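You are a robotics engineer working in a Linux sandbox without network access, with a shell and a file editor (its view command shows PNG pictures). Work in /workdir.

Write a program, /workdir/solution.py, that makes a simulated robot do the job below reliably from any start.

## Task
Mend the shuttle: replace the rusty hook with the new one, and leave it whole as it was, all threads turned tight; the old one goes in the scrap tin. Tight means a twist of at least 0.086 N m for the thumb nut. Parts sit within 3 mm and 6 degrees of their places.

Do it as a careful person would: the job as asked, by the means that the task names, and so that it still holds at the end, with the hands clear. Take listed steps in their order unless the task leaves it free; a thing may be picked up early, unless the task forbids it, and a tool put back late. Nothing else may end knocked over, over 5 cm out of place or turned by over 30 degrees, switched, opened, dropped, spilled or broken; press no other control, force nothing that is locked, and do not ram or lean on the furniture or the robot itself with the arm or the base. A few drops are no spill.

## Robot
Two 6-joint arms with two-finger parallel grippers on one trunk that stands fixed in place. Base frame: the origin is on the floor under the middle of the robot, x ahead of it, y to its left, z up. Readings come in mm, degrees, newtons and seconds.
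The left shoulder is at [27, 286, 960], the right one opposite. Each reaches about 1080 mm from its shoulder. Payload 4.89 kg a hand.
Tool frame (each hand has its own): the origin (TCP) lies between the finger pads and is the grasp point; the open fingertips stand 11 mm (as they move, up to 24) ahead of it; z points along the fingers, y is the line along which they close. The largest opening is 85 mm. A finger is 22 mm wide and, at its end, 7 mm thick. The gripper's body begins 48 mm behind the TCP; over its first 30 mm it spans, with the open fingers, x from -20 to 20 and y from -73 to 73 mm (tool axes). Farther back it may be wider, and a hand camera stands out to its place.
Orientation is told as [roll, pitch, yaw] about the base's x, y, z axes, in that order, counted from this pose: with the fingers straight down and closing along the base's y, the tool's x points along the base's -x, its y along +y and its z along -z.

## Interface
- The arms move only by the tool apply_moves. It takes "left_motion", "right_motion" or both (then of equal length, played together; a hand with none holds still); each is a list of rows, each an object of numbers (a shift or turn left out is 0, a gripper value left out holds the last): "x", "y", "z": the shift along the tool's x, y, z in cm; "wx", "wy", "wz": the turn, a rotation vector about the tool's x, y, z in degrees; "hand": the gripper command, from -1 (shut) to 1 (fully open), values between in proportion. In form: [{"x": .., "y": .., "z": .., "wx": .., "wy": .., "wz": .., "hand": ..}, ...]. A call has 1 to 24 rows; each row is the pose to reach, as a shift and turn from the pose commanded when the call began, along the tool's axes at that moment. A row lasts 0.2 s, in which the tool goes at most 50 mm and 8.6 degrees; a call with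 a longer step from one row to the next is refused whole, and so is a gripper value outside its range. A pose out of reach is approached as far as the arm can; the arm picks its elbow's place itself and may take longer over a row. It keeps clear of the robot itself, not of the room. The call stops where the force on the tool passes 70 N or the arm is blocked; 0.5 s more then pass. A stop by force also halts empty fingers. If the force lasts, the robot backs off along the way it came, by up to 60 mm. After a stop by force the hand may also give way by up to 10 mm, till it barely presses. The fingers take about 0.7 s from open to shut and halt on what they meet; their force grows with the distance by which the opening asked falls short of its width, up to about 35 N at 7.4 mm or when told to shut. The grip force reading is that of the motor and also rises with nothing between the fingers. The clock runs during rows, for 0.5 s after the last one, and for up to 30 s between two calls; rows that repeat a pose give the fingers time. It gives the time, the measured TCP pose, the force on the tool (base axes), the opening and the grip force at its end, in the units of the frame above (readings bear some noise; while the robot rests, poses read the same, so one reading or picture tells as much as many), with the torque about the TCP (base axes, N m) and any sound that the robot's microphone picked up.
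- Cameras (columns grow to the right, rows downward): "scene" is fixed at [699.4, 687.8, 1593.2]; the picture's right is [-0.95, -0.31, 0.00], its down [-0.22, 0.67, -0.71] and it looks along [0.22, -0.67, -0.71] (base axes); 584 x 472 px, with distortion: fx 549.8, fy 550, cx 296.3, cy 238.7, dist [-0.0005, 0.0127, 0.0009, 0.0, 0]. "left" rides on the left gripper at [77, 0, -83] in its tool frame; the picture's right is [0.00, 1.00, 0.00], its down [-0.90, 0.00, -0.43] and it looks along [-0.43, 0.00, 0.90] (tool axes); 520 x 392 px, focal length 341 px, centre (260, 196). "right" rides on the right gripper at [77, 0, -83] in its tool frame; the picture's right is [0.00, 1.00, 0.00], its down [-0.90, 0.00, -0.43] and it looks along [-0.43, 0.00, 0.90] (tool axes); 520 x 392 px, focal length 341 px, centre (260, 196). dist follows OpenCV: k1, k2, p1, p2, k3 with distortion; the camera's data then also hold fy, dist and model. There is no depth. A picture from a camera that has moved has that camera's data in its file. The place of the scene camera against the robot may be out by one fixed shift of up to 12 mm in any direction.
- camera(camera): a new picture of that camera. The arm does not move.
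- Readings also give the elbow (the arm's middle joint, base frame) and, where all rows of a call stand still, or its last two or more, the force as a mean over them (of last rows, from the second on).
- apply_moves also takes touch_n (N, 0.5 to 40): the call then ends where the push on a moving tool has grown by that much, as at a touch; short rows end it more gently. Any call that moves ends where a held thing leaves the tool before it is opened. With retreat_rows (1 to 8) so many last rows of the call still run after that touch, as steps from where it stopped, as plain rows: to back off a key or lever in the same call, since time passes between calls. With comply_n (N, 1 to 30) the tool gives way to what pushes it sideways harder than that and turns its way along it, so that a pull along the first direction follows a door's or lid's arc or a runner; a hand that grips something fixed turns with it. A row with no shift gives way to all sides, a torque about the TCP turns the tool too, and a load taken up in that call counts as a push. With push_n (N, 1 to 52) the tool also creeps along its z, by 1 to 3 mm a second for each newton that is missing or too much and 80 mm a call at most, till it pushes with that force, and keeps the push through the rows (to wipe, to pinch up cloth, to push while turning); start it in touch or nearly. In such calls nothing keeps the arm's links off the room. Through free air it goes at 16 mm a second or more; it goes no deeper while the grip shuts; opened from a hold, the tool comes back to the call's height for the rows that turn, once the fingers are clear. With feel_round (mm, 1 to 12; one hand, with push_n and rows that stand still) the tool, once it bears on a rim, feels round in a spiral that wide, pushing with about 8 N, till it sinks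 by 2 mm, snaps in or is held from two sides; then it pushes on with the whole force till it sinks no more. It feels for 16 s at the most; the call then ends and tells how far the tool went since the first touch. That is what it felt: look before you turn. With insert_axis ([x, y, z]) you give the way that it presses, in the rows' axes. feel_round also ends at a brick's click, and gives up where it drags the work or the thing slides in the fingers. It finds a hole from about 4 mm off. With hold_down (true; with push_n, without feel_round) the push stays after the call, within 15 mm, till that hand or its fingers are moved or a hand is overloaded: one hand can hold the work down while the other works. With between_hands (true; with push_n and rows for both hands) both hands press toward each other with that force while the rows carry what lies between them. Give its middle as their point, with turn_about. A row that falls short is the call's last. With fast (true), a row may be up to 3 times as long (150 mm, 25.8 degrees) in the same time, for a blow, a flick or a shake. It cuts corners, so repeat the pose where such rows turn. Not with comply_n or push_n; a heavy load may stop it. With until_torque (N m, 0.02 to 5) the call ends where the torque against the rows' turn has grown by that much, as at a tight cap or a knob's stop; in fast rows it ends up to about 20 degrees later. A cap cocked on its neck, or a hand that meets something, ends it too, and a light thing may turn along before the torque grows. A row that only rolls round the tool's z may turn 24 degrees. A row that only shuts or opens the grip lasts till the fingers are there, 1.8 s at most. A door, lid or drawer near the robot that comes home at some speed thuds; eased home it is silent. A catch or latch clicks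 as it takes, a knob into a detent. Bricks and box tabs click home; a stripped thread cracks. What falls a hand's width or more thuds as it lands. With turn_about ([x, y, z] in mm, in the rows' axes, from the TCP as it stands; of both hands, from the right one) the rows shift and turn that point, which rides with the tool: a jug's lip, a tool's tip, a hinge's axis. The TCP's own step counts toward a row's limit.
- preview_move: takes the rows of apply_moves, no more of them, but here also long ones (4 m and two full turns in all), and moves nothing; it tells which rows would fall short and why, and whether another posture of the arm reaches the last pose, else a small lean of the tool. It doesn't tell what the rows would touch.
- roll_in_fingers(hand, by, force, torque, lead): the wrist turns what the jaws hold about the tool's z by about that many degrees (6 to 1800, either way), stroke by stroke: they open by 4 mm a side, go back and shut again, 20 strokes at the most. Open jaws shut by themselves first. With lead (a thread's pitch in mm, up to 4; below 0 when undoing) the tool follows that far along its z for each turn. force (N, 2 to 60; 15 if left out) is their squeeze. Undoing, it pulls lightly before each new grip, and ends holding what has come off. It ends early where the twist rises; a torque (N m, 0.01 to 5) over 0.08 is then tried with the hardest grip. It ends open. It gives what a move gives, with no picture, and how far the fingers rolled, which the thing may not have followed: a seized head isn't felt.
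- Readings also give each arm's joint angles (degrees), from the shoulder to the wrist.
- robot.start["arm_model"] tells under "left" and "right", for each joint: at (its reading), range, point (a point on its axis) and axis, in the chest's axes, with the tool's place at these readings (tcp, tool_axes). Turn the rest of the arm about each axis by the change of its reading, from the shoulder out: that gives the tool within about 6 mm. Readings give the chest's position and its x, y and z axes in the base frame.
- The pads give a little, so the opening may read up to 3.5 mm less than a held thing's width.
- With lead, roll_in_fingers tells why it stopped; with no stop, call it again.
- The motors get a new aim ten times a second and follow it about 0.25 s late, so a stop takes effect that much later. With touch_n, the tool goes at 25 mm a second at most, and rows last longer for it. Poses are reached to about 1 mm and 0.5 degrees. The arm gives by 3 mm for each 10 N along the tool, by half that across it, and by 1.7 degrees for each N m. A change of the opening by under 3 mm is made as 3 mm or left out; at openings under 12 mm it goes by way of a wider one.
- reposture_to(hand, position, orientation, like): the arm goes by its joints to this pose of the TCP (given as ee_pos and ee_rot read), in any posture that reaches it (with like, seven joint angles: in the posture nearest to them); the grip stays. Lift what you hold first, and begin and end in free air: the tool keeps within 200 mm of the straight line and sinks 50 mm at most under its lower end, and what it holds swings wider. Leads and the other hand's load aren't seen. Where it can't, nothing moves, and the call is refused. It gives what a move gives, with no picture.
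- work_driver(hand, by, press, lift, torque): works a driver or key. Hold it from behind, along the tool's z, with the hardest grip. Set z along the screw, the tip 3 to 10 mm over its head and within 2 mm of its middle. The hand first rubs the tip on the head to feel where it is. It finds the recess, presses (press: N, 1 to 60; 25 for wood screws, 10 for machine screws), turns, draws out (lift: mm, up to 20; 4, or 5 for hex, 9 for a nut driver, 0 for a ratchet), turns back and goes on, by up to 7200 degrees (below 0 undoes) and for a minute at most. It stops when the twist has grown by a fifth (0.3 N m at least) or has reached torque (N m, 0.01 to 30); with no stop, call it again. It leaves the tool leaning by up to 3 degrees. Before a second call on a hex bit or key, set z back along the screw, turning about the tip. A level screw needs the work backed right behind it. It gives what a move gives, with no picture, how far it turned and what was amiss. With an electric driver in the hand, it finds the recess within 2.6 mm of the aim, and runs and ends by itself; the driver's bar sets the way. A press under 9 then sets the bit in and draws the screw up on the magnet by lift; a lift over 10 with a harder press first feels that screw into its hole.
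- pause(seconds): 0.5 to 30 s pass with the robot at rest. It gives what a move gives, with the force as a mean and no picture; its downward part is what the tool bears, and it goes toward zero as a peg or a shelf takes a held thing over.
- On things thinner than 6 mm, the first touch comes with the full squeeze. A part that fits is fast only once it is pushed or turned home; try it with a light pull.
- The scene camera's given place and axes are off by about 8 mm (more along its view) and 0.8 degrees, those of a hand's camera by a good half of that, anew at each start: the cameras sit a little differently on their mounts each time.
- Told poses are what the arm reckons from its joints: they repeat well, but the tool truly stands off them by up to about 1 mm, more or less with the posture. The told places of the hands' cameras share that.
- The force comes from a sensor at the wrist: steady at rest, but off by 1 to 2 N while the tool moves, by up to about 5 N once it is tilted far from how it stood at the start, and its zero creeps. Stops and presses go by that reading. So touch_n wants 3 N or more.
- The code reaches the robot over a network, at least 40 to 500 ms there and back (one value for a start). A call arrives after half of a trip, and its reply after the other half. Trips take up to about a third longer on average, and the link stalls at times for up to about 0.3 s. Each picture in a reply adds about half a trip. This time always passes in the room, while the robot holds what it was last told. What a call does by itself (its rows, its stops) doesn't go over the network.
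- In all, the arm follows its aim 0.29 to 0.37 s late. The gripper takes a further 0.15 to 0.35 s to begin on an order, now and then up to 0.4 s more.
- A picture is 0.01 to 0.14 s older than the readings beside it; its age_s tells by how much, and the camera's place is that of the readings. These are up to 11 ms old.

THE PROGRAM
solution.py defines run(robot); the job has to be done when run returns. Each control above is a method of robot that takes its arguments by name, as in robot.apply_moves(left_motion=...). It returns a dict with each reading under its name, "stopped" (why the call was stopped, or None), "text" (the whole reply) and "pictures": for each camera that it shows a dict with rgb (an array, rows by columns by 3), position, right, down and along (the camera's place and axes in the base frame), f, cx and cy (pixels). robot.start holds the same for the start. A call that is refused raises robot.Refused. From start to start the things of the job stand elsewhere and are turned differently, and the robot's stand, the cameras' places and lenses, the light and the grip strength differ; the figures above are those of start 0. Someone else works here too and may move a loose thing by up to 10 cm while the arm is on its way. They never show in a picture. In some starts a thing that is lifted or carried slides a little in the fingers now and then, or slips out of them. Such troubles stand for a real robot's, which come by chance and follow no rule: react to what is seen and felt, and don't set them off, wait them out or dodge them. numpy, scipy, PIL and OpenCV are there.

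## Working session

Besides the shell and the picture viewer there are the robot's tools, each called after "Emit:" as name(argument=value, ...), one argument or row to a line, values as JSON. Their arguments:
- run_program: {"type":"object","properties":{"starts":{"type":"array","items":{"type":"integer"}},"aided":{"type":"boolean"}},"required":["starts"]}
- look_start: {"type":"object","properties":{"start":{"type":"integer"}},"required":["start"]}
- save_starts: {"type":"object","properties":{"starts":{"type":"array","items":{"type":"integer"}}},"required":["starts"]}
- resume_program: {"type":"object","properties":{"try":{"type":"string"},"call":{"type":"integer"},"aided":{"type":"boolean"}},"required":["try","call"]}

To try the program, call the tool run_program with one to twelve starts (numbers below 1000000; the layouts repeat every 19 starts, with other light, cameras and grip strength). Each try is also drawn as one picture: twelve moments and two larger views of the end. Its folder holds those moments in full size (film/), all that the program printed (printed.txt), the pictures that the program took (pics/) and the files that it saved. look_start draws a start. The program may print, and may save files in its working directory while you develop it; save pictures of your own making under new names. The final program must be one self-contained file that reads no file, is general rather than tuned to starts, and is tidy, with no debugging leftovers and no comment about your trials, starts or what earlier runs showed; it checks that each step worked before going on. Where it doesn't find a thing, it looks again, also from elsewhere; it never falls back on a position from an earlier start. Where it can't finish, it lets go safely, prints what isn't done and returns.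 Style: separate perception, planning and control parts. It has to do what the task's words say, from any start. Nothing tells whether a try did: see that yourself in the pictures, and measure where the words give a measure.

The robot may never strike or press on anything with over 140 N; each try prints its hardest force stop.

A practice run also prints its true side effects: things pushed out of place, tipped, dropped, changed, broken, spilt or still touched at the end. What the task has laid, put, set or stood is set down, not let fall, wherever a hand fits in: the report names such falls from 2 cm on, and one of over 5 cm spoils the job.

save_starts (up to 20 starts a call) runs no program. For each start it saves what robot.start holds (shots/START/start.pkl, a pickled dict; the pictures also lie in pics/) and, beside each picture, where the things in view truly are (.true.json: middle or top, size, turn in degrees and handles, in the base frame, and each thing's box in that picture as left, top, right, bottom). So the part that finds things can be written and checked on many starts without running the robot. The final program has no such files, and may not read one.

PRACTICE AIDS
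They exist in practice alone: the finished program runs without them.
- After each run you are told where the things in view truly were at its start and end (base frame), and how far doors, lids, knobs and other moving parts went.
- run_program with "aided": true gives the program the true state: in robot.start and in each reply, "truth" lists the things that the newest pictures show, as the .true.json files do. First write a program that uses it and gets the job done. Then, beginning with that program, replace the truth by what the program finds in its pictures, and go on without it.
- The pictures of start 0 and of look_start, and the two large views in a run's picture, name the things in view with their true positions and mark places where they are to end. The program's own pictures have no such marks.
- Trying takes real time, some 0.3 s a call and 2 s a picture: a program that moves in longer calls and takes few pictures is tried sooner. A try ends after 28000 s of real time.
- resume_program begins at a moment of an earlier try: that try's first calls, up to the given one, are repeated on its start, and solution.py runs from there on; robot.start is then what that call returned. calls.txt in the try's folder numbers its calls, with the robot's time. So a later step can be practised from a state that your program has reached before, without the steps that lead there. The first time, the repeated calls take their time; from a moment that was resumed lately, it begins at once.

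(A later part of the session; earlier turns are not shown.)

View /tmp/m.png

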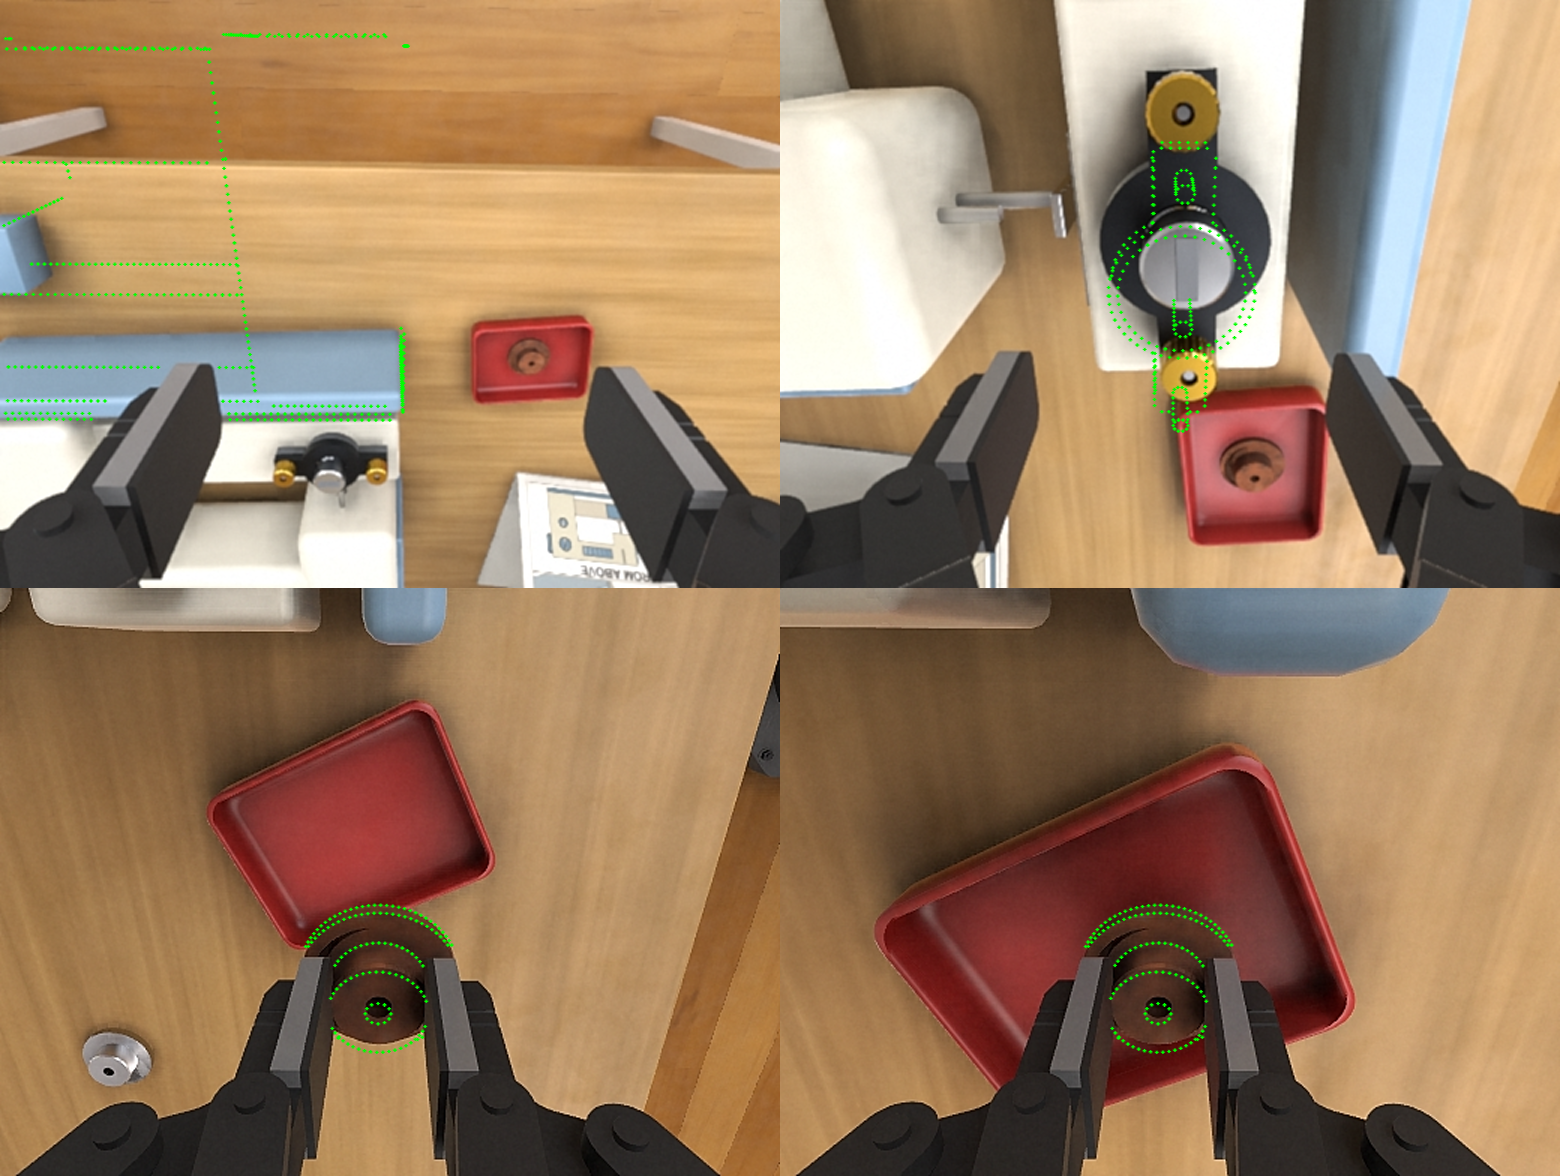

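```bash
cd /workdir; wc -l src/*.py dev/*.py dev/*.sh; cat src/a_geometry.py src/b_shapes.py
```

```text
   243 src/a_geometry.py
   139 src/b_shapes.py
   215 src/c_perception.py
   192 src/d_bench.py
   202 src/e_planning.py
   470 src/f_control.py
   215 dev/aided1.py
    59 dev/base.py
    33 dev/col.py
    13 dev/ds.py
    15 dev/kin.py
    88 dev/lib.py
     4 dev/logit.py
    18 dev/mont.py
    14 dev/p_tight.py
    30 dev/t1.py
    20 dev/t2.py
     9 dev/t_find.py
    28 dev/t_plan.py
    76 dev/vis0.py
    65 dev/wrap.py
     5 dev/build.sh
     3 dev/ctx.sh
     3 dev/show.sh
  2159 total
"""Replace the rusty hook in a sewing machine's shuttle.

The shuttle is taken apart (cover, bobbin case, bobbin, two thumb nuts, race
ring), the old hook goes into the scrap tin, and the shuttle is rebuilt round
the new hook.  The file has five parts: geometry, the shapes of the things,
perception, planning and control.  Lengths are in mm, angles in degrees.
"""
import contextlib
import functools
import itertools
from dataclasses import dataclass

import cv2
import numpy as np
from scipy.spatial.transform import Rotation

# =============================================================================
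# Geometry
# =============================================================================
UP = np.array([0.0, 0.0, 1.0])


def turn(x=0.0, y=0.0, z=0.0):
    """The rotation about the fixed x, y and z axes, in that order."""
    return Rotation.from_euler("xyz", [x, y, z], degrees=True).as_matrix()


def wrap(angle, period=360.0):
    return (angle + period / 2) % period - period / 2


def unit(vectors):
    return vectors / (np.linalg.norm(vectors, axis=-1, keepdims=True) + 1e-12)


def grid(*axes):
    """All combinations of the values on the axes, one a row."""
    return np.stack(np.meshgrid(*axes, indexing="ij"), -1).reshape(-1, len(axes)).astype(float)


def span(half, step):
    """Evenly spaced values from -half to half that include 0."""
    count = int(round(half / step))
    return np.arange(-count, count + 1) * float(step)


class Pose:
    """A rigid placement.  Calling it carries points into the outer frame."""

    def __init__(self, p=(0, 0, 0), R=np.eye(3)):
        self.p = np.array(p, float)
        self.R = np.array(R, float)

    def __call__(self, points):
        return np.asarray(points, float) @ self.R.T + self.p

    def __mul__(self, other):
        return Pose(self(other.p), self.R @ other.R)

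    def inverse(self):
        return Pose(-self.p @ self.R, self.R.T)

    def shifted(self, offset):
        return Pose(self.p + offset, self.R)

    def turned(self, yaw):
        return Pose(self.p, turn(z=yaw) @ self.R)

    @property
    def yaw(self):
        return np.degrees(np.arctan2(-self.R[0, 1], self.R[1, 1]))

    @property
    def tilt(self):
        return np.degrees(np.arccos(np.clip(self.R[2, 2], -1, 1)))

    def gap(self, other):
        """The distance and the angle to another pose."""
        return np.linalg.norm(self.p - other.p), np.degrees(Rotation.from_matrix(self.R.T @ other.R).magnitude())


class Prism:
    """A convex outline (anticlockwise) drawn out from one height to another."""

    def __init__(self, outline, bottom, top, rounding=0.0):
        self.outline, self.top, self.rounding = np.array(outline, float), top, rounding
        along = unit(np.roll(self.outline, -1, 0) - self.outline)
        sides = np.c_[along[:, 1], -along[:, 0], np.zeros(len(along))]
        self.normals = np.vstack([sides, UP, -UP])
        self.offsets = np.r_[(sides[:, :2] * self.outline).sum(1), top, -bottom]
        self.corners = np.vstack([np.c_[self.outline, np.full(len(along), z)] for z in (bottom, top)])

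    def hides(self, points, eye, skin):
        """Which points the prism, less a skin all round, hides from the eye."""
        depth = self.offsets - skin - 0.3 * self.rounding - points @ self.normals.T
        rate = (eye - points) @ self.normals.T
        reach = depth / np.where(np.abs(rate) < 1e-9, 1e-9, rate)
        enter = np.where(rate <= -1e-9, reach, 0).max(1, initial=0)
        leave = np.where(rate > -1e-9, reach, 1).min(1, initial=1)
        return enter < leave

    def faces(self, step):
        """Points all over the top and the bottom."""
        points = self.surface(step)
        inside = (points @ self.normals.T - self.offsets).max(1) < 1e-6
        return np.vstack([points[inside], self.corners])

    def surface(self, step):
        """Points all over the prism, taken as its bounding box."""
        low, high = self.corners.min(0), self.corners.max(0)
        points = grid(*[np.linspace(a, b, int(np.ceil((b - a) / step)) + 1) for a, b in zip(low, high)])
        return points[((points == low) | (points == high)).any(1)]


def block(x, y, z, rounding=0.0):
    (x0, x1), (y0, y1) = sorted(x), sorted(y)
    return Prism([(x0, y0), (x1, y0), (x1, y1), (x0, y1)], *z, rounding)


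def envelope(points):
    """The upright prism round some points."""
    outline = cv2.convexHull(np.round(points[:, :2] * 4).astype(np.int32))[:, 0] / 4
    return Prism(outline, points[:, 2].min(), points[:, 2].max())


def around(radius, count, z=0.0, y=0.0, phase=0.0):
    """Points on a level circle."""
    angle = np.arange(count) * 2 * np.pi / count + phase
    return np.c_[radius * np.cos(angle), y + radius * np.sin(angle), np.full(count, z)]


class Shape:
    """What a thing looks like: its solids, its edges and its coloured spots."""

    def __init__(self, skin=0.3):
        self.solids, self.circles, self.rods, self.spots = [], [], [], {}
        self.skin = skin

    def circle(self, radius, z, y=0.0):
        self.circles.append((radius, z, y))
        return self

    def line(self, start, end, radius=0.0):
        """A straight edge; with a radius, the two flanks of a round rod."""
        self.rods.append((np.array(start, float), np.array(end, float), radius))
        return self

    def loop(self, x, y, z, radius=0.0):
        """A level rectangle of straight edges."""
        corners = [(x[0], y[0], z), (x[1], y[0], z), (x[1], y[1], z), (x[0], y[1], z)]
        for start, end in zip(corners, corners[1:] + corners[:1]):
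            self.line(start, end, radius)
        return self

    def solid(self, prism):
        self.solids.append(prism)
        return self

    def cylinder(self, radius, z, y=0.0, bevel=0.0):
        self.solid(Prism(around(radius, 24, y=y)[:, :2], *z))
        self.circle(radius, z[0], y).circle(radius - bevel, z[1], y)
        return self.line((0, y, z[0]), (0, y, z[1]), radius)

    def box(self, x, y, z, rounding=0.0):
        self.solid(block(x, y, z, rounding))
        x, y, z = [(a + rounding, b - rounding) for a, b in (x, y, z)]
        for corner in itertools.product(x, y):
            self.line((*corner, z[0]), (*corner, z[1]), rounding)
        return self.loop(x, y, z[0], rounding).loop(x, y, z[1], rounding)

    def paint(self, material, *points):
        self.spots[material] = np.vstack(points)
        return self

    @property
    def corners(self):
        return np.vstack([solid.corners for solid in self.solids])

    def hides(self, points, eye):
        hidden = np.zeros(len(points), bool)
        for solid in self.solids:
            hidden |= solid.hides(points, eye, self.skin)
        return hidden

    def edges(self, eye, step):
        """Short pieces (two points each) along the edges that face the eye."""
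        pieces = []
        for radius, z, y in self.circles:
            count = max(10, int(2 * np.pi * radius / step))
            pieces.append(np.stack([around(radius, count, z, y), around(radius, count, z, y, 0.01)], 1))
        for start, end, radius in self.rods:
            count = max(2, int(np.linalg.norm(end - start) / step))
            points = start + (end - start) * np.linspace(0, 1, count + 2)[1:-1, None]
            way = unit(end - start)
            flank = radius * unit(np.cross(way, eye - start))
            for side in (flank, -flank) if radius else (flank,):
                pieces.append(np.stack([points + side, points + side + 0.1 * way], 1))
        pieces = np.concatenate(pieces)
        return pieces[~self.hides(pieces[:, 0], eye)]


class Group:
    """Several (shape, pose) pairs that are seen as one shape."""

    def __init__(self, members):
        self.members, self.spots = members, {}
        for shape, pose in members:
            for material, points in shape.spots.items():
                self.spots[material] = np.vstack([self.spots.get(material, np.zeros((0, 3))), pose(points)])

    def hides(self, points, eye):
        hidden = np.zeros(len(points), bool)
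        for shape, pose in self.members:
            back = pose.inverse()
            hidden[~hidden] = shape.hides(back(points[~hidden]), back(eye))
        return hidden

    def edges(self, eye, step):
        pieces = np.concatenate([pose(shape.edges(pose.inverse()(eye), step)) for shape, pose in self.members])
        return pieces[~self.hides(pieces[:, 0], eye)]


class Terrain:
    """How high things stand over each place on a table."""

    def __init__(self, level, prisms):
        self.level, self.prisms = level, prisms

    def height(self, points, margin=0.0):
        """The top of whatever comes within the margin of each point, seen from above."""
        flat, height = points[:, :2], np.full(len(points), self.level)
        low, high = flat.min(0) - margin, flat.max(0) + margin
        for prism in self.prisms:
            if (prism.outline.max(0) > low).all() and (prism.outline.min(0) < high).all():
                near = (flat @ prism.normals[:-2, :2].T - prism.offsets[:-2]).max(1) < margin
                height[near] = np.maximum(height[near], prism.top)
        return height

    def overlap(self, points, margin=0.0):
        """How far the points have to rise to be over everything."""
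        return (self.height(points, margin) - points[:, 2]).max()


# =============================================================================
# The shapes of the things
# =============================================================================
@dataclass
class Kind:
    """A sort of loose part.  Its frame lies in its middle, with z up its axis."""

    shape: Shape
    height: float
    width: float                # between the flats by which it is gripped
    flats: list                 # the yaws of the tool that meet them
    depth: float                # how far down from its top the fingertips go
    symmetry: float             # the turn after which it looks the same; 0 if round
    reversible: bool = False    # whether either face may be up
    rolls: bool = False         # whether it can lie on its side

    def points(self):
        """Points on its top and bottom faces."""
        return np.vstack([solid.faces(4.0) for solid in self.shape.solids])


def hook_kind(material):
    shape = Shape().cylinder(20.0, (-7.5, -3.5)).cylinder(12.0, (-3.5, 7.5), bevel=0.6)
    shape.circle(2.9, 7.5).circle(2.9, -7.5)
    shape.paint(material, around(7.5, 12, 7.5), around(16, 12, -3.5), around(8, 8, -7.5), around(15, 12, -7.5))
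    return Kind(shape, 15, 22.8, range(18, 360, 36), 9.0, 0)


def ring_kind():
    shape = Shape().cylinder(25.0, (-4, 4)).box((-9, 9), (-47, 47), (-4, 4))
    shape.rods = [rod for rod in shape.rods if rod[0][1] != -rod[1][1] or not rod[0][1]]
    for z in (-4, 4):
        shape.circle(13.0, z).circle(2.9, z, -38).circle(2.9, z, 38)
        for x, side in itertools.product((-9, 9), (-1, 1)):
            shape.line((x, 24 * side, z), (x, 47 * side, z))
    ears = grid((-5.5, 5.5), (-43, -30, 30, 43), (-4, 4))
    shape.paint("black", around(19, 12, 4), around(19, 12, -4), ears)
    flats = grid((90, 270), (-33.75, -11.25, 11.25, 33.75)).sum(1)
    return Kind(shape, 8, 49.0, flats, 7.0, 180, reversible=True)


def nut_kind():
    shape = Shape().cylinder(9.0, (-5.5, 6), bevel=0.95).circle(2.7, 6).circle(2.7, -6)
    shape.paint("brass", around(6, 10, 6), around(6, 10, -6), around(9, 10))
    return Kind(shape, 12, 16.8, np.arange(22.5, 360, 45), 10.5, 0, reversible=True, rolls=True)


def bobbin_kind():
    shape = Shape().cylinder(10.1, (-6, 6)).circle(2.85, 6).circle(2.85, -6)
    shape.paint("steel", around(6.5, 10, 6), around(6.5, 10, -6)).paint("red", around(10, 12))
    return Kind(shape, 12, 18.6, np.arange(22.5, 360, 45), 10.5, 0, reversible=True, rolls=True)


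def case_kind():
    shape = Shape().cylinder(12.5, (-7.5, 7.5), bevel=1.0).circle(11.0, -7.5).loop((-3, 3), (-9, 9), 7.8)
    shape.paint("steel", around(9.5, 12, 7.5), around(4, 4, 7.5))
    return Kind(shape, 15, 24.0, range(15, 360, 30), 12.0, 180, rolls=True)


def cover_kind():
    shape = Shape().box((-29, 29), (-52, 52), (-20, 20), 2.0).loop((-26, 26), (-49, 49), -20)
    for y in (-12, -6, 0, 6, 12):
        shape.line((-16, y, 20), (16, y, 20))
    shape.paint("blue", grid((-22, 22), span(44, 22), (-20, 20)), grid((-29, 29), span(40, 20), (0,)),
                grid(span(20, 20), (-52, 52), (0,)))
    return Kind(shape, 40, 58.0, (90, 270), 20.0, 180)


def tin_kind():
    shape = Shape().solid(block((-39, 39), (-51.5, 51.5), (-11, -7)))
    for side in (-1, 1):
        shape.solid(block((38.5 * side, 39.5 * side), (-52, 52), (-11, 11)))
        shape.solid(block((-39.5, 39.5), (51 * side, 52 * side), (-11, 11)))
        for x, y, z in ((41.8, 54.3, 10.5), (39.5, 52.0, -10.0)):
            shape.line((x * side, -46, z), (x * side, 46, z)).line((-34, y * side, z), (34, y * side, z))
    shape.paint("red", grid(span(30, 15), span(42, 14), (-7,)), grid((-37, 37), span(42, 14), (5,)))
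    return Kind(shape, 22, 85.0, (), 0.0, 180)


def machine_shape():
    """The sewing machine, which lies on its side.  Its frame lies on the table
    under the shuttle's pin, with y along the free arm and x toward the head."""
    shape = Shape(skin=0.5)
    shape.box((-72, -56), (-320, 60), (0, 110), 5).box((-33, 33), (-205, 56), (26, 90), 2)
    shape.box((88, 209), (-39, 51), (2, 110), 10).box((136, 203), (-205, -25), (13, 110), 10)
    shape.box((-56, 211), (-320, -202), (0, 115), 9)
    shape.solid(block((30, 200), (-340, -245), (0, 134))).solid(block((33, 88), (-8, 12), (45, 68)))
    shape.paint("blue", grid((-64,), span(180, 20) - 130, (110,)), grid((-72,), span(180, 20) - 130, (60,)))
    return shape


def race_shape():
    """The fixed race with its pin and two studs, in the machine's frame."""
    shape = Shape().cylinder(23.5, (90, 99)).circle(20.5, 99).cylinder(2.5, (99, 120.0))
    shape.circles.remove((2.5, 99, 0.0))
    for side in (-1, 1):
        shape.solid(block((-9, 9), (20 * side, 46.5 * side), (90, 99))).cylinder(2.4, (99, 116.3), 38 * side)
        for z in (90, 99):
            shape.line((-9, 46.5 * side, z), (9, 46.5 * side, z))
            for x in (-9, 9):
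                shape.line((x, 22 * side, z), (x, 46.5 * side, z))
    return shape


def fingertip(opening):
    """How far the fingertips stand ahead of the tool point."""
    return np.interp(opening, (0, 12, 25, 38, 50, 58, 70, 85), (23.7, 23.9, 23.6, 22.6, 20.9, 19.2, 16, 11))


def pad_shape(opening):
    """The edges of the finger pads that the hand's camera sees, in the tool frame."""
    shape, tip = Shape(), fingertip(opening)
    for side in (-1, 1):
        inner, rubber, outer = side * (opening / 2 + np.array([0, 1.58, 6.63]))
        root = tip - 37.1
        shape.line((10.96, inner, tip), (-10.96, inner, tip)).line((-10.96, inner, tip), (-10.96, inner, root))
        shape.line((10.96, outer, tip - 3), (10.96, outer, root)).line((10.96, rubber, tip - 3), (10.96, rubber, root))
        shape.line((10.96, rubber, root), (10.96, outer, root))
    return shape


def finger_shape(opening):
    """The fingers with their links, in the tool frame."""
    shape, tip, half = Shape(skin=-0.5), fingertip(opening), opening / 2
    for side in (-1, 1):
        shape.solid(block((-11, 11), (side * half, side * (half + 7.5)), (tip - 38, tip)))
        shape.solid(block((-11, 11), (side * half, side * (half + 14)), (tip - 60, tip - 14)))
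        shape.solid(block((-18, 18), (side * half, side * max(64, half + 31)), (-70, tip - 40)))
    return shape


HAND_BODY = (block((-20, 20), (-66, 66), (-85, -45)), block((-55, 97), (-28, 28), (-118, -78)),
             block((-45, 45), (-45, 45), (-200, -92)))
CAMERA_MOUNT = Pose((77, 0, -83), turn(y=-25.5) @ turn(z=90))
MACHINE, RACE = machine_shape(), race_shape()
TIN_FLOOR = 4.0
```

```bash
cd /workdir; cat src/c_perception.py src/d_bench.py
```

```text
# =============================================================================
# Perception
# =============================================================================
# A colour is log(red/green), log(blue/green) and log(brightness), each less
# that of the table's wood.  A material is a range of each, with soft ends.
WOOD = np.array([0.24, -0.43, 4.85])
MATERIALS = {
    "wood": ((-0.06, 0.06), (-0.10, 0.12), (-0.70, 0.40)),
    "steel": ((-0.27, -0.06), (0.20, 0.47), (-0.70, 0.80)),
    "black": ((-0.32, -0.14), (0.32, 0.56), (-2.50, -0.55)),
    "brass": ((-0.10, 0.25), (-1.50, -0.28), (-1.20, 0.60)),
    "rust": ((0.15, 0.38), (0.00, 0.25), (-1.50, -0.30)),
    "red": ((0.48, 1.40), (0.15, 0.60), (-1.50, 0.10)),
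    "blue": ((-0.55, -0.31), (0.46, 0.68), (-0.80, 0.60)),
    "paper": ((-0.27, -0.14), (0.26, 0.48), (0.00, 0.90)),
}
SOFTNESS = np.array([0.04, 0.06, 0.2])


def sample(image, pixels):
    """The image at fractional pixels; 0 outside it."""
    flat = np.asarray(pixels, np.float32).reshape(-1, 2)
    padded = np.zeros((len(flat) // 1024 + 1, 1024, 2), np.float32)
    padded.reshape(-1, 2)[:len(flat)] = flat
    values = cv2.remap(image, padded, None, cv2.INTER_LINEAR).reshape((-1,) + image.shape[2:])
    return values[:len(flat)].reshape(pixels.shape[:-1] + image.shape[2:])


class View:
    """One picture of a hand's camera, with the pose it was taken from."""

    def __init__(self, picture, tool, opening, mount):
        self.tool, self.camera, self.fingers = tool, tool * mount, finger_shape(opening)
        self.focal = picture["f"]
        self.centre = np.array([picture["cx"], picture["cy"]]) - 0.5
        smooth = cv2.GaussianBlur(np.asarray(picture["rgb"], np.float32), (0, 0), 0.7)
        self.size = np.array(smooth.shape[1::-1])
        self.dx, self.dy = cv2.Sobel(smooth, -1, 1, 0) / 8, cv2.Sobel(smooth, -1, 0, 1) / 8
        xx, yy, xy = (self.dx ** 2).sum(2), (self.dy ** 2).sum(2), (self.dx * self.dy).sum(2)
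        self.grain = np.dstack([xx - yy, 2 * xy]) / (xx + yy + 20)[..., None]
        self.soft_grain = cv2.GaussianBlur(self.grain, (0, 0), 1.2)
        level = np.log(smooth + 6)
        colour = np.dstack([level[..., 0] - level[..., 1], level[..., 2] - level[..., 1], level.mean(2)])
        woody = colour[(np.abs(colour - WOOD) < (0.1, 0.15, 0.5)).all(2)]
        self.colour = colour - (np.median(woody, 0) if len(woody) > 5000 else WOOD)
        self.likeness = {}

    def like(self, material):
        """How much each pixel looks like the material, from 0 to 1."""
        if material not in self.likeness:
            low, high = np.array(MATERIALS[material]).T
            beyond = (self.colour - np.clip(self.colour, low, high)) / SOFTNESS
            self.likeness[material] = np.exp(-0.5 * (beyond ** 2).sum(2)).astype(np.float32)
        return self.likeness[material]

    def project(self, points):
        seen = (points - self.camera.p) @ self.camera.R
        return self.centre + self.focal * seen[..., :2] / np.maximum(seen[..., 2:], 1.0)

    def on_level(self, pixels, z):
        """Where the rays through the pixels meet the height z."""
        rays = np.c_[(pixels - self.centre) / self.focal, np.ones(len(pixels))] @ self.camera.R.T
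        return self.camera.p + rays * (z - self.camera.p[2]) / np.minimum(rays[:, 2:], -0.1)

    def mm_per_pixel(self, point):
        return max((point - self.camera.p) @ self.camera.R[:, 2], 50.0) / self.focal

    def shows(self, points, others):
        """Which points lie in the picture, behind neither fingers nor other things."""
        pixels = self.project(points)
        shown = ((pixels > 2) & (pixels < self.size - 3)).all(1)
        shown[shown] = ~Group([(self.fingers, self.tool), *others]).hides(points[shown], self.camera.p)
        return shown

    def patches(self, materials, size, count=8):
        """The middle pixels of the most marked patches of these materials, size pixels wide."""
        like = np.maximum.reduce([self.like(material) for material in materials]).copy()
        for solid in self.fingers.solids:
            cv2.fillConvexPoly(like, cv2.convexHull(self.project(self.tool(solid.corners)).astype(np.int32)), 0)
        marked = cv2.GaussianBlur(like, (0, 0), 0.3 * size) - cv2.GaussianBlur(like, (0, 0), 0.9 * size)
        peaks = (marked >= cv2.dilate(marked, np.ones((int(size) + 1,) * 2))) & (marked > 0.04)
        return np.argwhere(peaks)[np.argsort(-marked[peaks])[:count], ::-1]

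    def outline(self, shape, pose, others, spacing=4.0):
        """The shape's edge pieces that this picture should show, in the shape's frame,
        and the share of them that nothing else hides."""
        pieces = shape.edges(pose.inverse()(self.camera.p), spacing * self.mm_per_pixel(pose.p))
        shown = self.shows(pose(pieces[:, 0]), others)
        return pieces[shown], shown.mean() if len(shown) else 0.0

    def spots(self, shape, pose, others):
        """The shape's coloured spots that this picture should show, by material."""
        eye = pose.inverse()(self.camera.p)
        return {material: points[~shape.hides(points, eye) & self.shows(pose(points), others)]
                for material, points in shape.spots.items()}

    def trace(self, pieces):
        """The pixels of edge pieces and the directions across them."""
        ends = self.project(pieces)
        along = unit(ends[..., 1, :] - ends[..., 0, :])
        return ends[..., 0, :], np.stack([along[..., 1], -along[..., 0]], -1)

    def snap(self, pixels, across, reach):
        """The nearest true edges across the expected ones, and their strengths."""
        steps = span(reach, 0.25)
        probes = pixels[:, None] + across[:, None] * steps[:, None]
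        slope = np.linalg.norm(sample(self.dx, probes) * across[:, None, :1]
                               + sample(self.dy, probes) * across[:, None, 1:], axis=-1)
        peaks = np.zeros(slope.shape)
        peaks[:, 1:-1] = slope[:, 1:-1] * ((slope[:, 1:-1] >= slope[:, :-2]) & (slope[:, 1:-1] > slope[:, 2:]))
        best = np.argmax(np.sqrt(peaks) * np.exp(-(steps / reach) ** 2), 1)
        strength = peaks[np.arange(len(best)), best]
        weight = np.clip(slope - 0.6 * strength[:, None], 0, None) * (np.abs(steps - steps[best, None]) < 1.6)
        offset = (weight * steps).sum(1) / (weight.sum(1) + 1e-9)
        return pixels + across * offset[:, None], strength


@dataclass
class Sighting:
    """A pose and how well the pictures bear it out."""

    pose: Pose
    edges: float    # how well the expected edges show, from 0 to 1
    colour: float   # how well the colours fit, from 0 to 1
    shown: float    # the share of the edges that nothing hides
    length: int     # the number of edge pieces that were compared

    @property
    def score(self):
        return self.edges * (0.3 + 0.7 * self.colour) * min(1.0, self.shown / 0.5)

    @property
    def evidence(self):
        """Like the score, but in favour of the pose that explains more edges."""
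        return (self.score - 0.2) * np.sqrt(self.length)


def agreement(views, shape, pose, others, shifts, soft=False):
    """For the pose and each shift of it: how well edges and colours agree with
    the pictures.  Also how much of the shape they show, as a share and in pieces."""
    edges, colours, shares = [], [np.zeros((len(shifts), 0))], []
    for view in views:
        pieces, share = view.outline(shape, pose, others, 4.0 if soft else 3.0)
        across = view.trace(pose(pieces))[1]
        doubled = np.c_[across[:, 0] ** 2 - across[:, 1] ** 2, 2 * across.prod(1)]
        grain = sample(view.soft_grain if soft else view.grain, view.project(pose(pieces[:, 0]) + shifts[:, None]))
        edges.append((grain * doubled).sum(2))
        shares.append(share)
        for material, points in view.spots(shape, pose, others).items():
            colours.append(sample(view.like(material), view.project(pose(points) + shifts[:, None])))
    edges, colours = np.hstack(edges), np.hstack(colours)
    colour = colours.mean(1) if colours.shape[1] else np.full(len(shifts), 0.7)
    return np.clip(edges.sum(1) / max(edges.shape[1], 1), 0, 1), colour, max(shares), edges.shape[1]


def rate(views, shape, pose, others, shifts=np.zeros((1, 3)), soft=False):
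    """The best sighting among shifts of a pose."""
    edges, colour, shown, length = agreement(views, shape, pose, others, shifts, soft)
    best = np.argmax(edges * (0.3 + 0.7 * colour))
    return Sighting(pose.shifted(shifts[best]), edges[best], colour[best], shown, length)


def refine(sights, start, spread, axes=np.eye(3), reaches=(4.0, 2.5, 1.5, 1.5)):
    """Fit one pose to the edges in (view, shape, other things) sights.  The spread
    is how far it may stray from the start: three shifts and three turns along the axes."""
    def placed(change):
        return Pose(start.p + axes @ change[:3],
                    Rotation.from_rotvec(axes @ change[3:], degrees=True).as_matrix() @ start.R)

    change, firmness = np.zeros(6), 1 / np.array(spread, float) ** 2
    for reach in reaches:
        pose, matches = placed(change), []
        for view, shape, others in sights:
            pieces = view.outline(shape, pose, others, 3.0)[0]
            pixels, across = view.trace(pose(pieces))
            matches.append((view, pieces[:, 0], across, *view.snap(pixels, across, reach)))
        trust = np.concatenate([np.clip(match[4] / 10, 0, 1) for match in matches])

        def misses(change):
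            pose = placed(change)
            return np.concatenate([((view.project(pose(points)) - found) * across).sum(1)
                                   for view, points, across, found, _ in matches])

        for _ in range(3):
            miss = misses(change)
            slope = np.stack([(misses(change + step) - miss) * 1e3 for step in np.eye(6) * 1e-3], 1)
            weight = trust / (1 + (miss / (0.3 * reach)) ** 2)
            change -= np.linalg.solve(slope.T @ (slope * weight[:, None]) + np.diag(firmness),
                                      slope.T @ (weight * miss) + firmness * change)
    return placed(change)


def calibrate_mount(pictures):
    """Where a camera truly sits on its hand, from (picture, opening) pairs of its own fingers."""
    sights = []
    for picture, opening in pictures:
        view = View(picture, Pose(), opening, CAMERA_MOUNT)
        view.fingers = Shape()
        sights.append((view, pad_shape(opening), []))
    shifts = grid(span(12, 1), span(12, 0.5), span(12, 1.5))
    fit = sum(agreement([view], shape, Pose(), [], shifts, soft=True)[0] for view, shape, _ in sights)
    pads = refine(sights, Pose(shifts[np.argmax(fit)]), (4, 4, 4, 0.5, 0.5, 0.5), reaches=(4, 3, 2, 1.5, 1.5))
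    return pads.inverse() * CAMERA_MOUNT


def best_fit(view, shape, guesses, others, reach, spread):
    """Slide each guessed pose level within reach, and fit the best to the edges."""
    step = max(1.5 * view.mm_per_pixel(guesses[0].p), reach / 25)
    shifts = grid(span(reach, step), span(reach, step), (0,))
    rough = max((rate([view], shape, guess, others, shifts, soft=True) for guess in guesses), key=lambda s: s.score)
    if rough.score < 0.05:
        return rough
    return rate([view], shape, refine([(view, shape, others)], rough.pose, spread), others)


SEEN = 0.42             # the score from which a thing counts as seen
TABLE_GUESS = 740.0     # a bench's usual height, where the search for the true one begins
FIXED = 0.01            # the spread of what a fit may not change


@dataclass(eq=False)
class Part:
    """A loose thing and what is known of it."""

    name: str
    kind: Kind
    seat: Pose = None       # its place in the machine's frame
    proud: float = 0.0      # how far over its seat it rests till it is fastened
    fastening: str = None   # "thread" or "snap"
    berth: float = 0.0      # its place along the row in which the parts are laid out
    pose: Pose = None       # in the base frame; None while it is held or lost
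    last: Pose = None       # where it was last known to be
    seated: bool = False


class Bench:
    """What the pictures have shown of the table and the things on it."""

    def __init__(self):
        self.machine = Pose()
        self.worker = None      # the arm that works on the shuttle
        self.tall = []          # prisms round tall things
        self.unfit = []         # places where a part couldn't be set down
        self.cover = Part("cover", cover_kind(), Pose((0, 0, 110)), 1, "snap", -330)
        self.case = Part("bobbin case", case_kind(), Pose((0, 0, 116.5)), 2, "snap", -235)
        self.bobbin = Part("bobbin", bobbin_kind(), Pose((0, 0, 115)), berth=-190)
        self.nuts = [Part(f"{name} thumb nut", nut_kind(), Pose((0, y, 113)), 5, "thread", berth)
                     for name, y, berth in (("inner", -38, -150), ("outer", 38, -110))]
        self.ring = Part("race ring", ring_kind(), Pose((0, 0, 103)), berth=-30)
        self.old_hook = Part("rusty hook", hook_kind("rust"), Pose((0, 0, 101.5)), berth=60)
        self.new_hook = Part("new hook", hook_kind("steel"), Pose((0, 0, 101.5)), berth=60)
        self.tin = Part("scrap tin", tin_kind())
        self.keepers = [self.cover, self.case, self.bobbin, *self.nuts, self.ring]
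        self.parts = [*self.keepers, self.old_hook, self.new_hook, self.tin]

    @property
    def level(self):
        return self.machine.p[2]

    def things(self, without=None):
        """(shape, pose) of everything whose place is known."""
        loose = [(part.kind.shape, part.pose) for part in self.parts if part.pose and part is not without]
        return [(MACHINE, self.machine), (RACE, self.machine), *loose]

    def terrain(self, without=None):
        solids = [envelope(pose(solid.corners)) for shape, pose in self.things(without) for solid in shape.solids]
        return Terrain(self.level, solids + self.tall)

    def shuttle(self):
        """The race with the parts that sit in it, in the machine's frame."""
        back = self.machine.inverse()
        return Group([(RACE, Pose())] + [(part.kind.shape, back * part.pose) for part in self.parts if part.seated])

    def move_machine(self, pose):
        for part in self.parts:
            if part.seated:
                part.pose = part.last = pose * self.machine.inverse() * part.pose
        self.machine = pose

    def place(self, part, pose):
        part.pose, part.last, part.seated = pose, pose or part.last, False
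        if pose and part.seat:
            off = (self.machine * part.seat).inverse() * pose
            part.seated = bool(np.hypot(*off.p[:2]) < 3 and -2 < off.p[2] < part.proud + 2.5 and off.tilt < 6)


def find_machine(view, shuttle):
    """The machine's pose from a picture taken high over the table, or None."""
    shape, spread = Group([(MACHINE, Pose()), *shuttle.members]), (10, 10, 5, FIXED, FIXED, 3)
    middle = view.on_level(view.centre[None], TABLE_GUESS)[0]
    shifts = grid(span(400, 8), span(450, 8), (0,))
    by_colour = []
    for yaw in span(180, 8):
        pose = Pose(middle, turn(z=yaw))
        fit = sample(view.like("blue"), view.project(pose(shape.spots["blue"]) + shifts[:, None])).sum(1)
        by_colour.append((fit.max(), pose.shifted(shifts[np.argmax(fit)])))
    best = [pose for _, pose in sorted(by_colour, key=lambda entry: -entry[0])[:3]]
    pose = best_fit(view, shape, [pose.turned(yaw) for pose in best for yaw in span(4, 1)], [], 24, spread).pose
    sight = pose((0, -100, 110)) - view.camera.p
    sighting = best_fit(view, shape, [pose.shifted(sight * z / sight[2]) for z in span(40, 8)], [], 12, spread)
    return sighting.pose if sighting.score > 0.25 else None


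def track_machine(views, bench, height_spread=FIXED):
    """The machine's pose from close pictures of the shuttle, or None."""
    shuttle, others = bench.shuttle(), [(MACHINE, bench.machine)]
    spread = (4, 4, height_spread, FIXED, FIXED, 2)
    guesses = [bench.machine.turned(yaw) for yaw in span(2, 1)]
    pose = best_fit(views[0], shuttle, guesses, others, 9, spread).pose
    pose = refine([(view, shuttle, others) for view in views], pose, spread)
    return pose if rate(views, shuttle, pose, others).edges > 0.35 else None


def find_tall_things(views, bench):
    """Prisms round the placards, which hide the table's wood from every side."""
    xs, ys = np.arange(300, 1400, 4), np.arange(-700, 800, 4)
    cells = grid(xs, ys, (bench.level,))
    wood, paper = np.zeros((2, len(cells)))
    for view in views:
        shown = view.shows(cells, [(MACHINE, bench.machine)])
        for seen, material in ((wood, "wood"), (paper, "paper")):
            seen[shown] = np.maximum(seen[shown], sample(view.like(material), view.project(cells[shown])))
    mask = ((paper > 0.5) & (wood < 0.5)).reshape(len(xs), len(ys)).astype(np.uint8)
    mask = cv2.morphologyEx(mask, cv2.MORPH_CLOSE, np.ones((3, 3)))
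    mask = cv2.morphologyEx(mask, cv2.MORPH_OPEN, np.ones((5, 5)))
    count, labels = cv2.connectedComponents(mask)
    blobs = [cells[labels.ravel() == label] for label in range(1, count)]
    return [envelope(blob + 270 * UP) for blob in blobs if len(blob) > 250]


def level_spread(turning):
    return 4, 4, FIXED, FIXED, FIXED, 6 if turning else FIXED


def sight_in_seat(view, bench, part):
    """How well the picture shows the part in its seat, fastened or not."""
    kind, others = part.kind, bench.things(part)
    seat = Pose(bench.machine(part.seat.p), turn(z=part.last.yaw))
    shifts = grid(span(0.6, 0.3), span(0.6, 0.3), np.arange(0, part.proud + 0.1, 0.5))
    guesses = [seat.turned(yaw) for yaw in (span(90, 3) if kind.symmetry else (0,))]
    rough = max((rate([view], kind.shape, pose, others, shifts, soft=True) for pose in guesses), key=lambda s: s.score)
    spread = (0.1, 0.1, 0.1, FIXED, FIXED, 3 if kind.symmetry else FIXED)
    return rate([view], kind.shape, refine([(view, kind.shape, others)], rough.pose, spread), others)


def confirm(view, bench, part, reach=8.0):
    """The part's exact pose if it is about where it was thought to be, else None."""
    if part.seated:
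        sighting = sight_in_seat(view, bench, part)
    else:
        guesses = [part.pose.turned(yaw) for yaw in (span(12, 3) if part.kind.symmetry else (0,))]
        sighting = best_fit(view, part.kind.shape, guesses, bench.things(part), reach, level_spread(part.kind.symmetry))
    return sighting.pose if sighting.score > SEEN else None


def resting_poses(kind, place, yaw):
    """For each face on which a part can lie at that place, its poses at all yaws round that one."""
    faces = [(0, kind.symmetry, 6)]
    if not kind.reversible:
        faces.append((180, kind.symmetry, 6))
    if kind.rolls:
        faces.append((90, 180 if kind.reversible else 360, 12))
    for roll, period, step in faces:
        pose = Pose(place - UP * (kind.shape.corners @ turn(x=roll)[2]).min(), turn(x=roll))
        yield [pose.turned(yaw + more) for more in span(period / 2, step)]


def support_under(view, pixel, kind, terrain):
    """The place on which a part stands if its middle shows at that pixel."""
    heights = np.arange(terrain.level + 135, terrain.level - 1, -1.0)
    middles = np.vstack([view.on_level(pixel[None], z + kind.height / 2) for z in heights])
    ground = terrain.height(middles)
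    first = np.argmax(ground >= heights - 1)
    return np.r_[middles[first, :2], ground[first]]


def discover(view, bench, part, ruled_out=()):
    """The best sighting of a part anywhere in a picture, or None."""
    kind, terrain, others = part.kind, bench.terrain(part), bench.things(part)
    taken = [other.pose.p for other in bench.parts if other.pose and other not in (part, bench.tin)]
    size = kind.width / view.mm_per_pixel(view.on_level(view.centre[None], bench.level)[0])
    sightings = []
    for pixel in view.patches(kind.shape.spots, size):
        for guesses in resting_poses(kind, support_under(view, pixel, kind, terrain), part.last.yaw):
            spread = level_spread(kind.symmetry or 10 < guesses[0].tilt < 170)
            sightings.append(best_fit(view, kind.shape, guesses, others, 0.3 * kind.width + 6, spread))
    sightings = [s for s in sightings if all(np.linalg.norm(s.pose.p - p) > 10 for p in [*taken, *ruled_out])]
    if part.seat:
        sightings.append(sight_in_seat(view, bench, part))
    return max((s for s in sightings if s.score > SEEN), key=lambda s: s.evidence, default=None)


def measure_hold(view, bench, part, hold):
    """Where a part sits between the fingers, in the tool frame; None if it isn't seen.

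    One picture can't tell how far along its line of sight a small part is, so a
    small offset is taken to lie across that line and a large one to be a slide down."""
    shape, others, tool = part.kind.shape, bench.things(part), view.tool
    across = unit(np.cross(hold.p - CAMERA_MOUNT.p, (0, -1, 0)))
    shifts = np.vstack([np.arange(-2.4, 1.3, 0.3)[:, None] * across @ tool.R.T, -np.arange(2, 16, 0.5)[:, None] * UP])
    guesses = [tool * hold * Pose(R=turn(z=yaw)) for yaw in (span(24, 2) if part.kind.symmetry else (0,))]
    rough = max((rate([view], shape, guess, others, shifts, soft=True) for guess in guesses), key=lambda s: s.score)
    spread = (0.15, 0.5, 0.15, FIXED, FIXED, 4 if part.kind.symmetry else FIXED)
    pose = refine([(view, shape, others)], rough.pose, spread, tool.R)
    return tool.inverse() * pose if rate([view], shape, pose, others).score > SEEN else None
```

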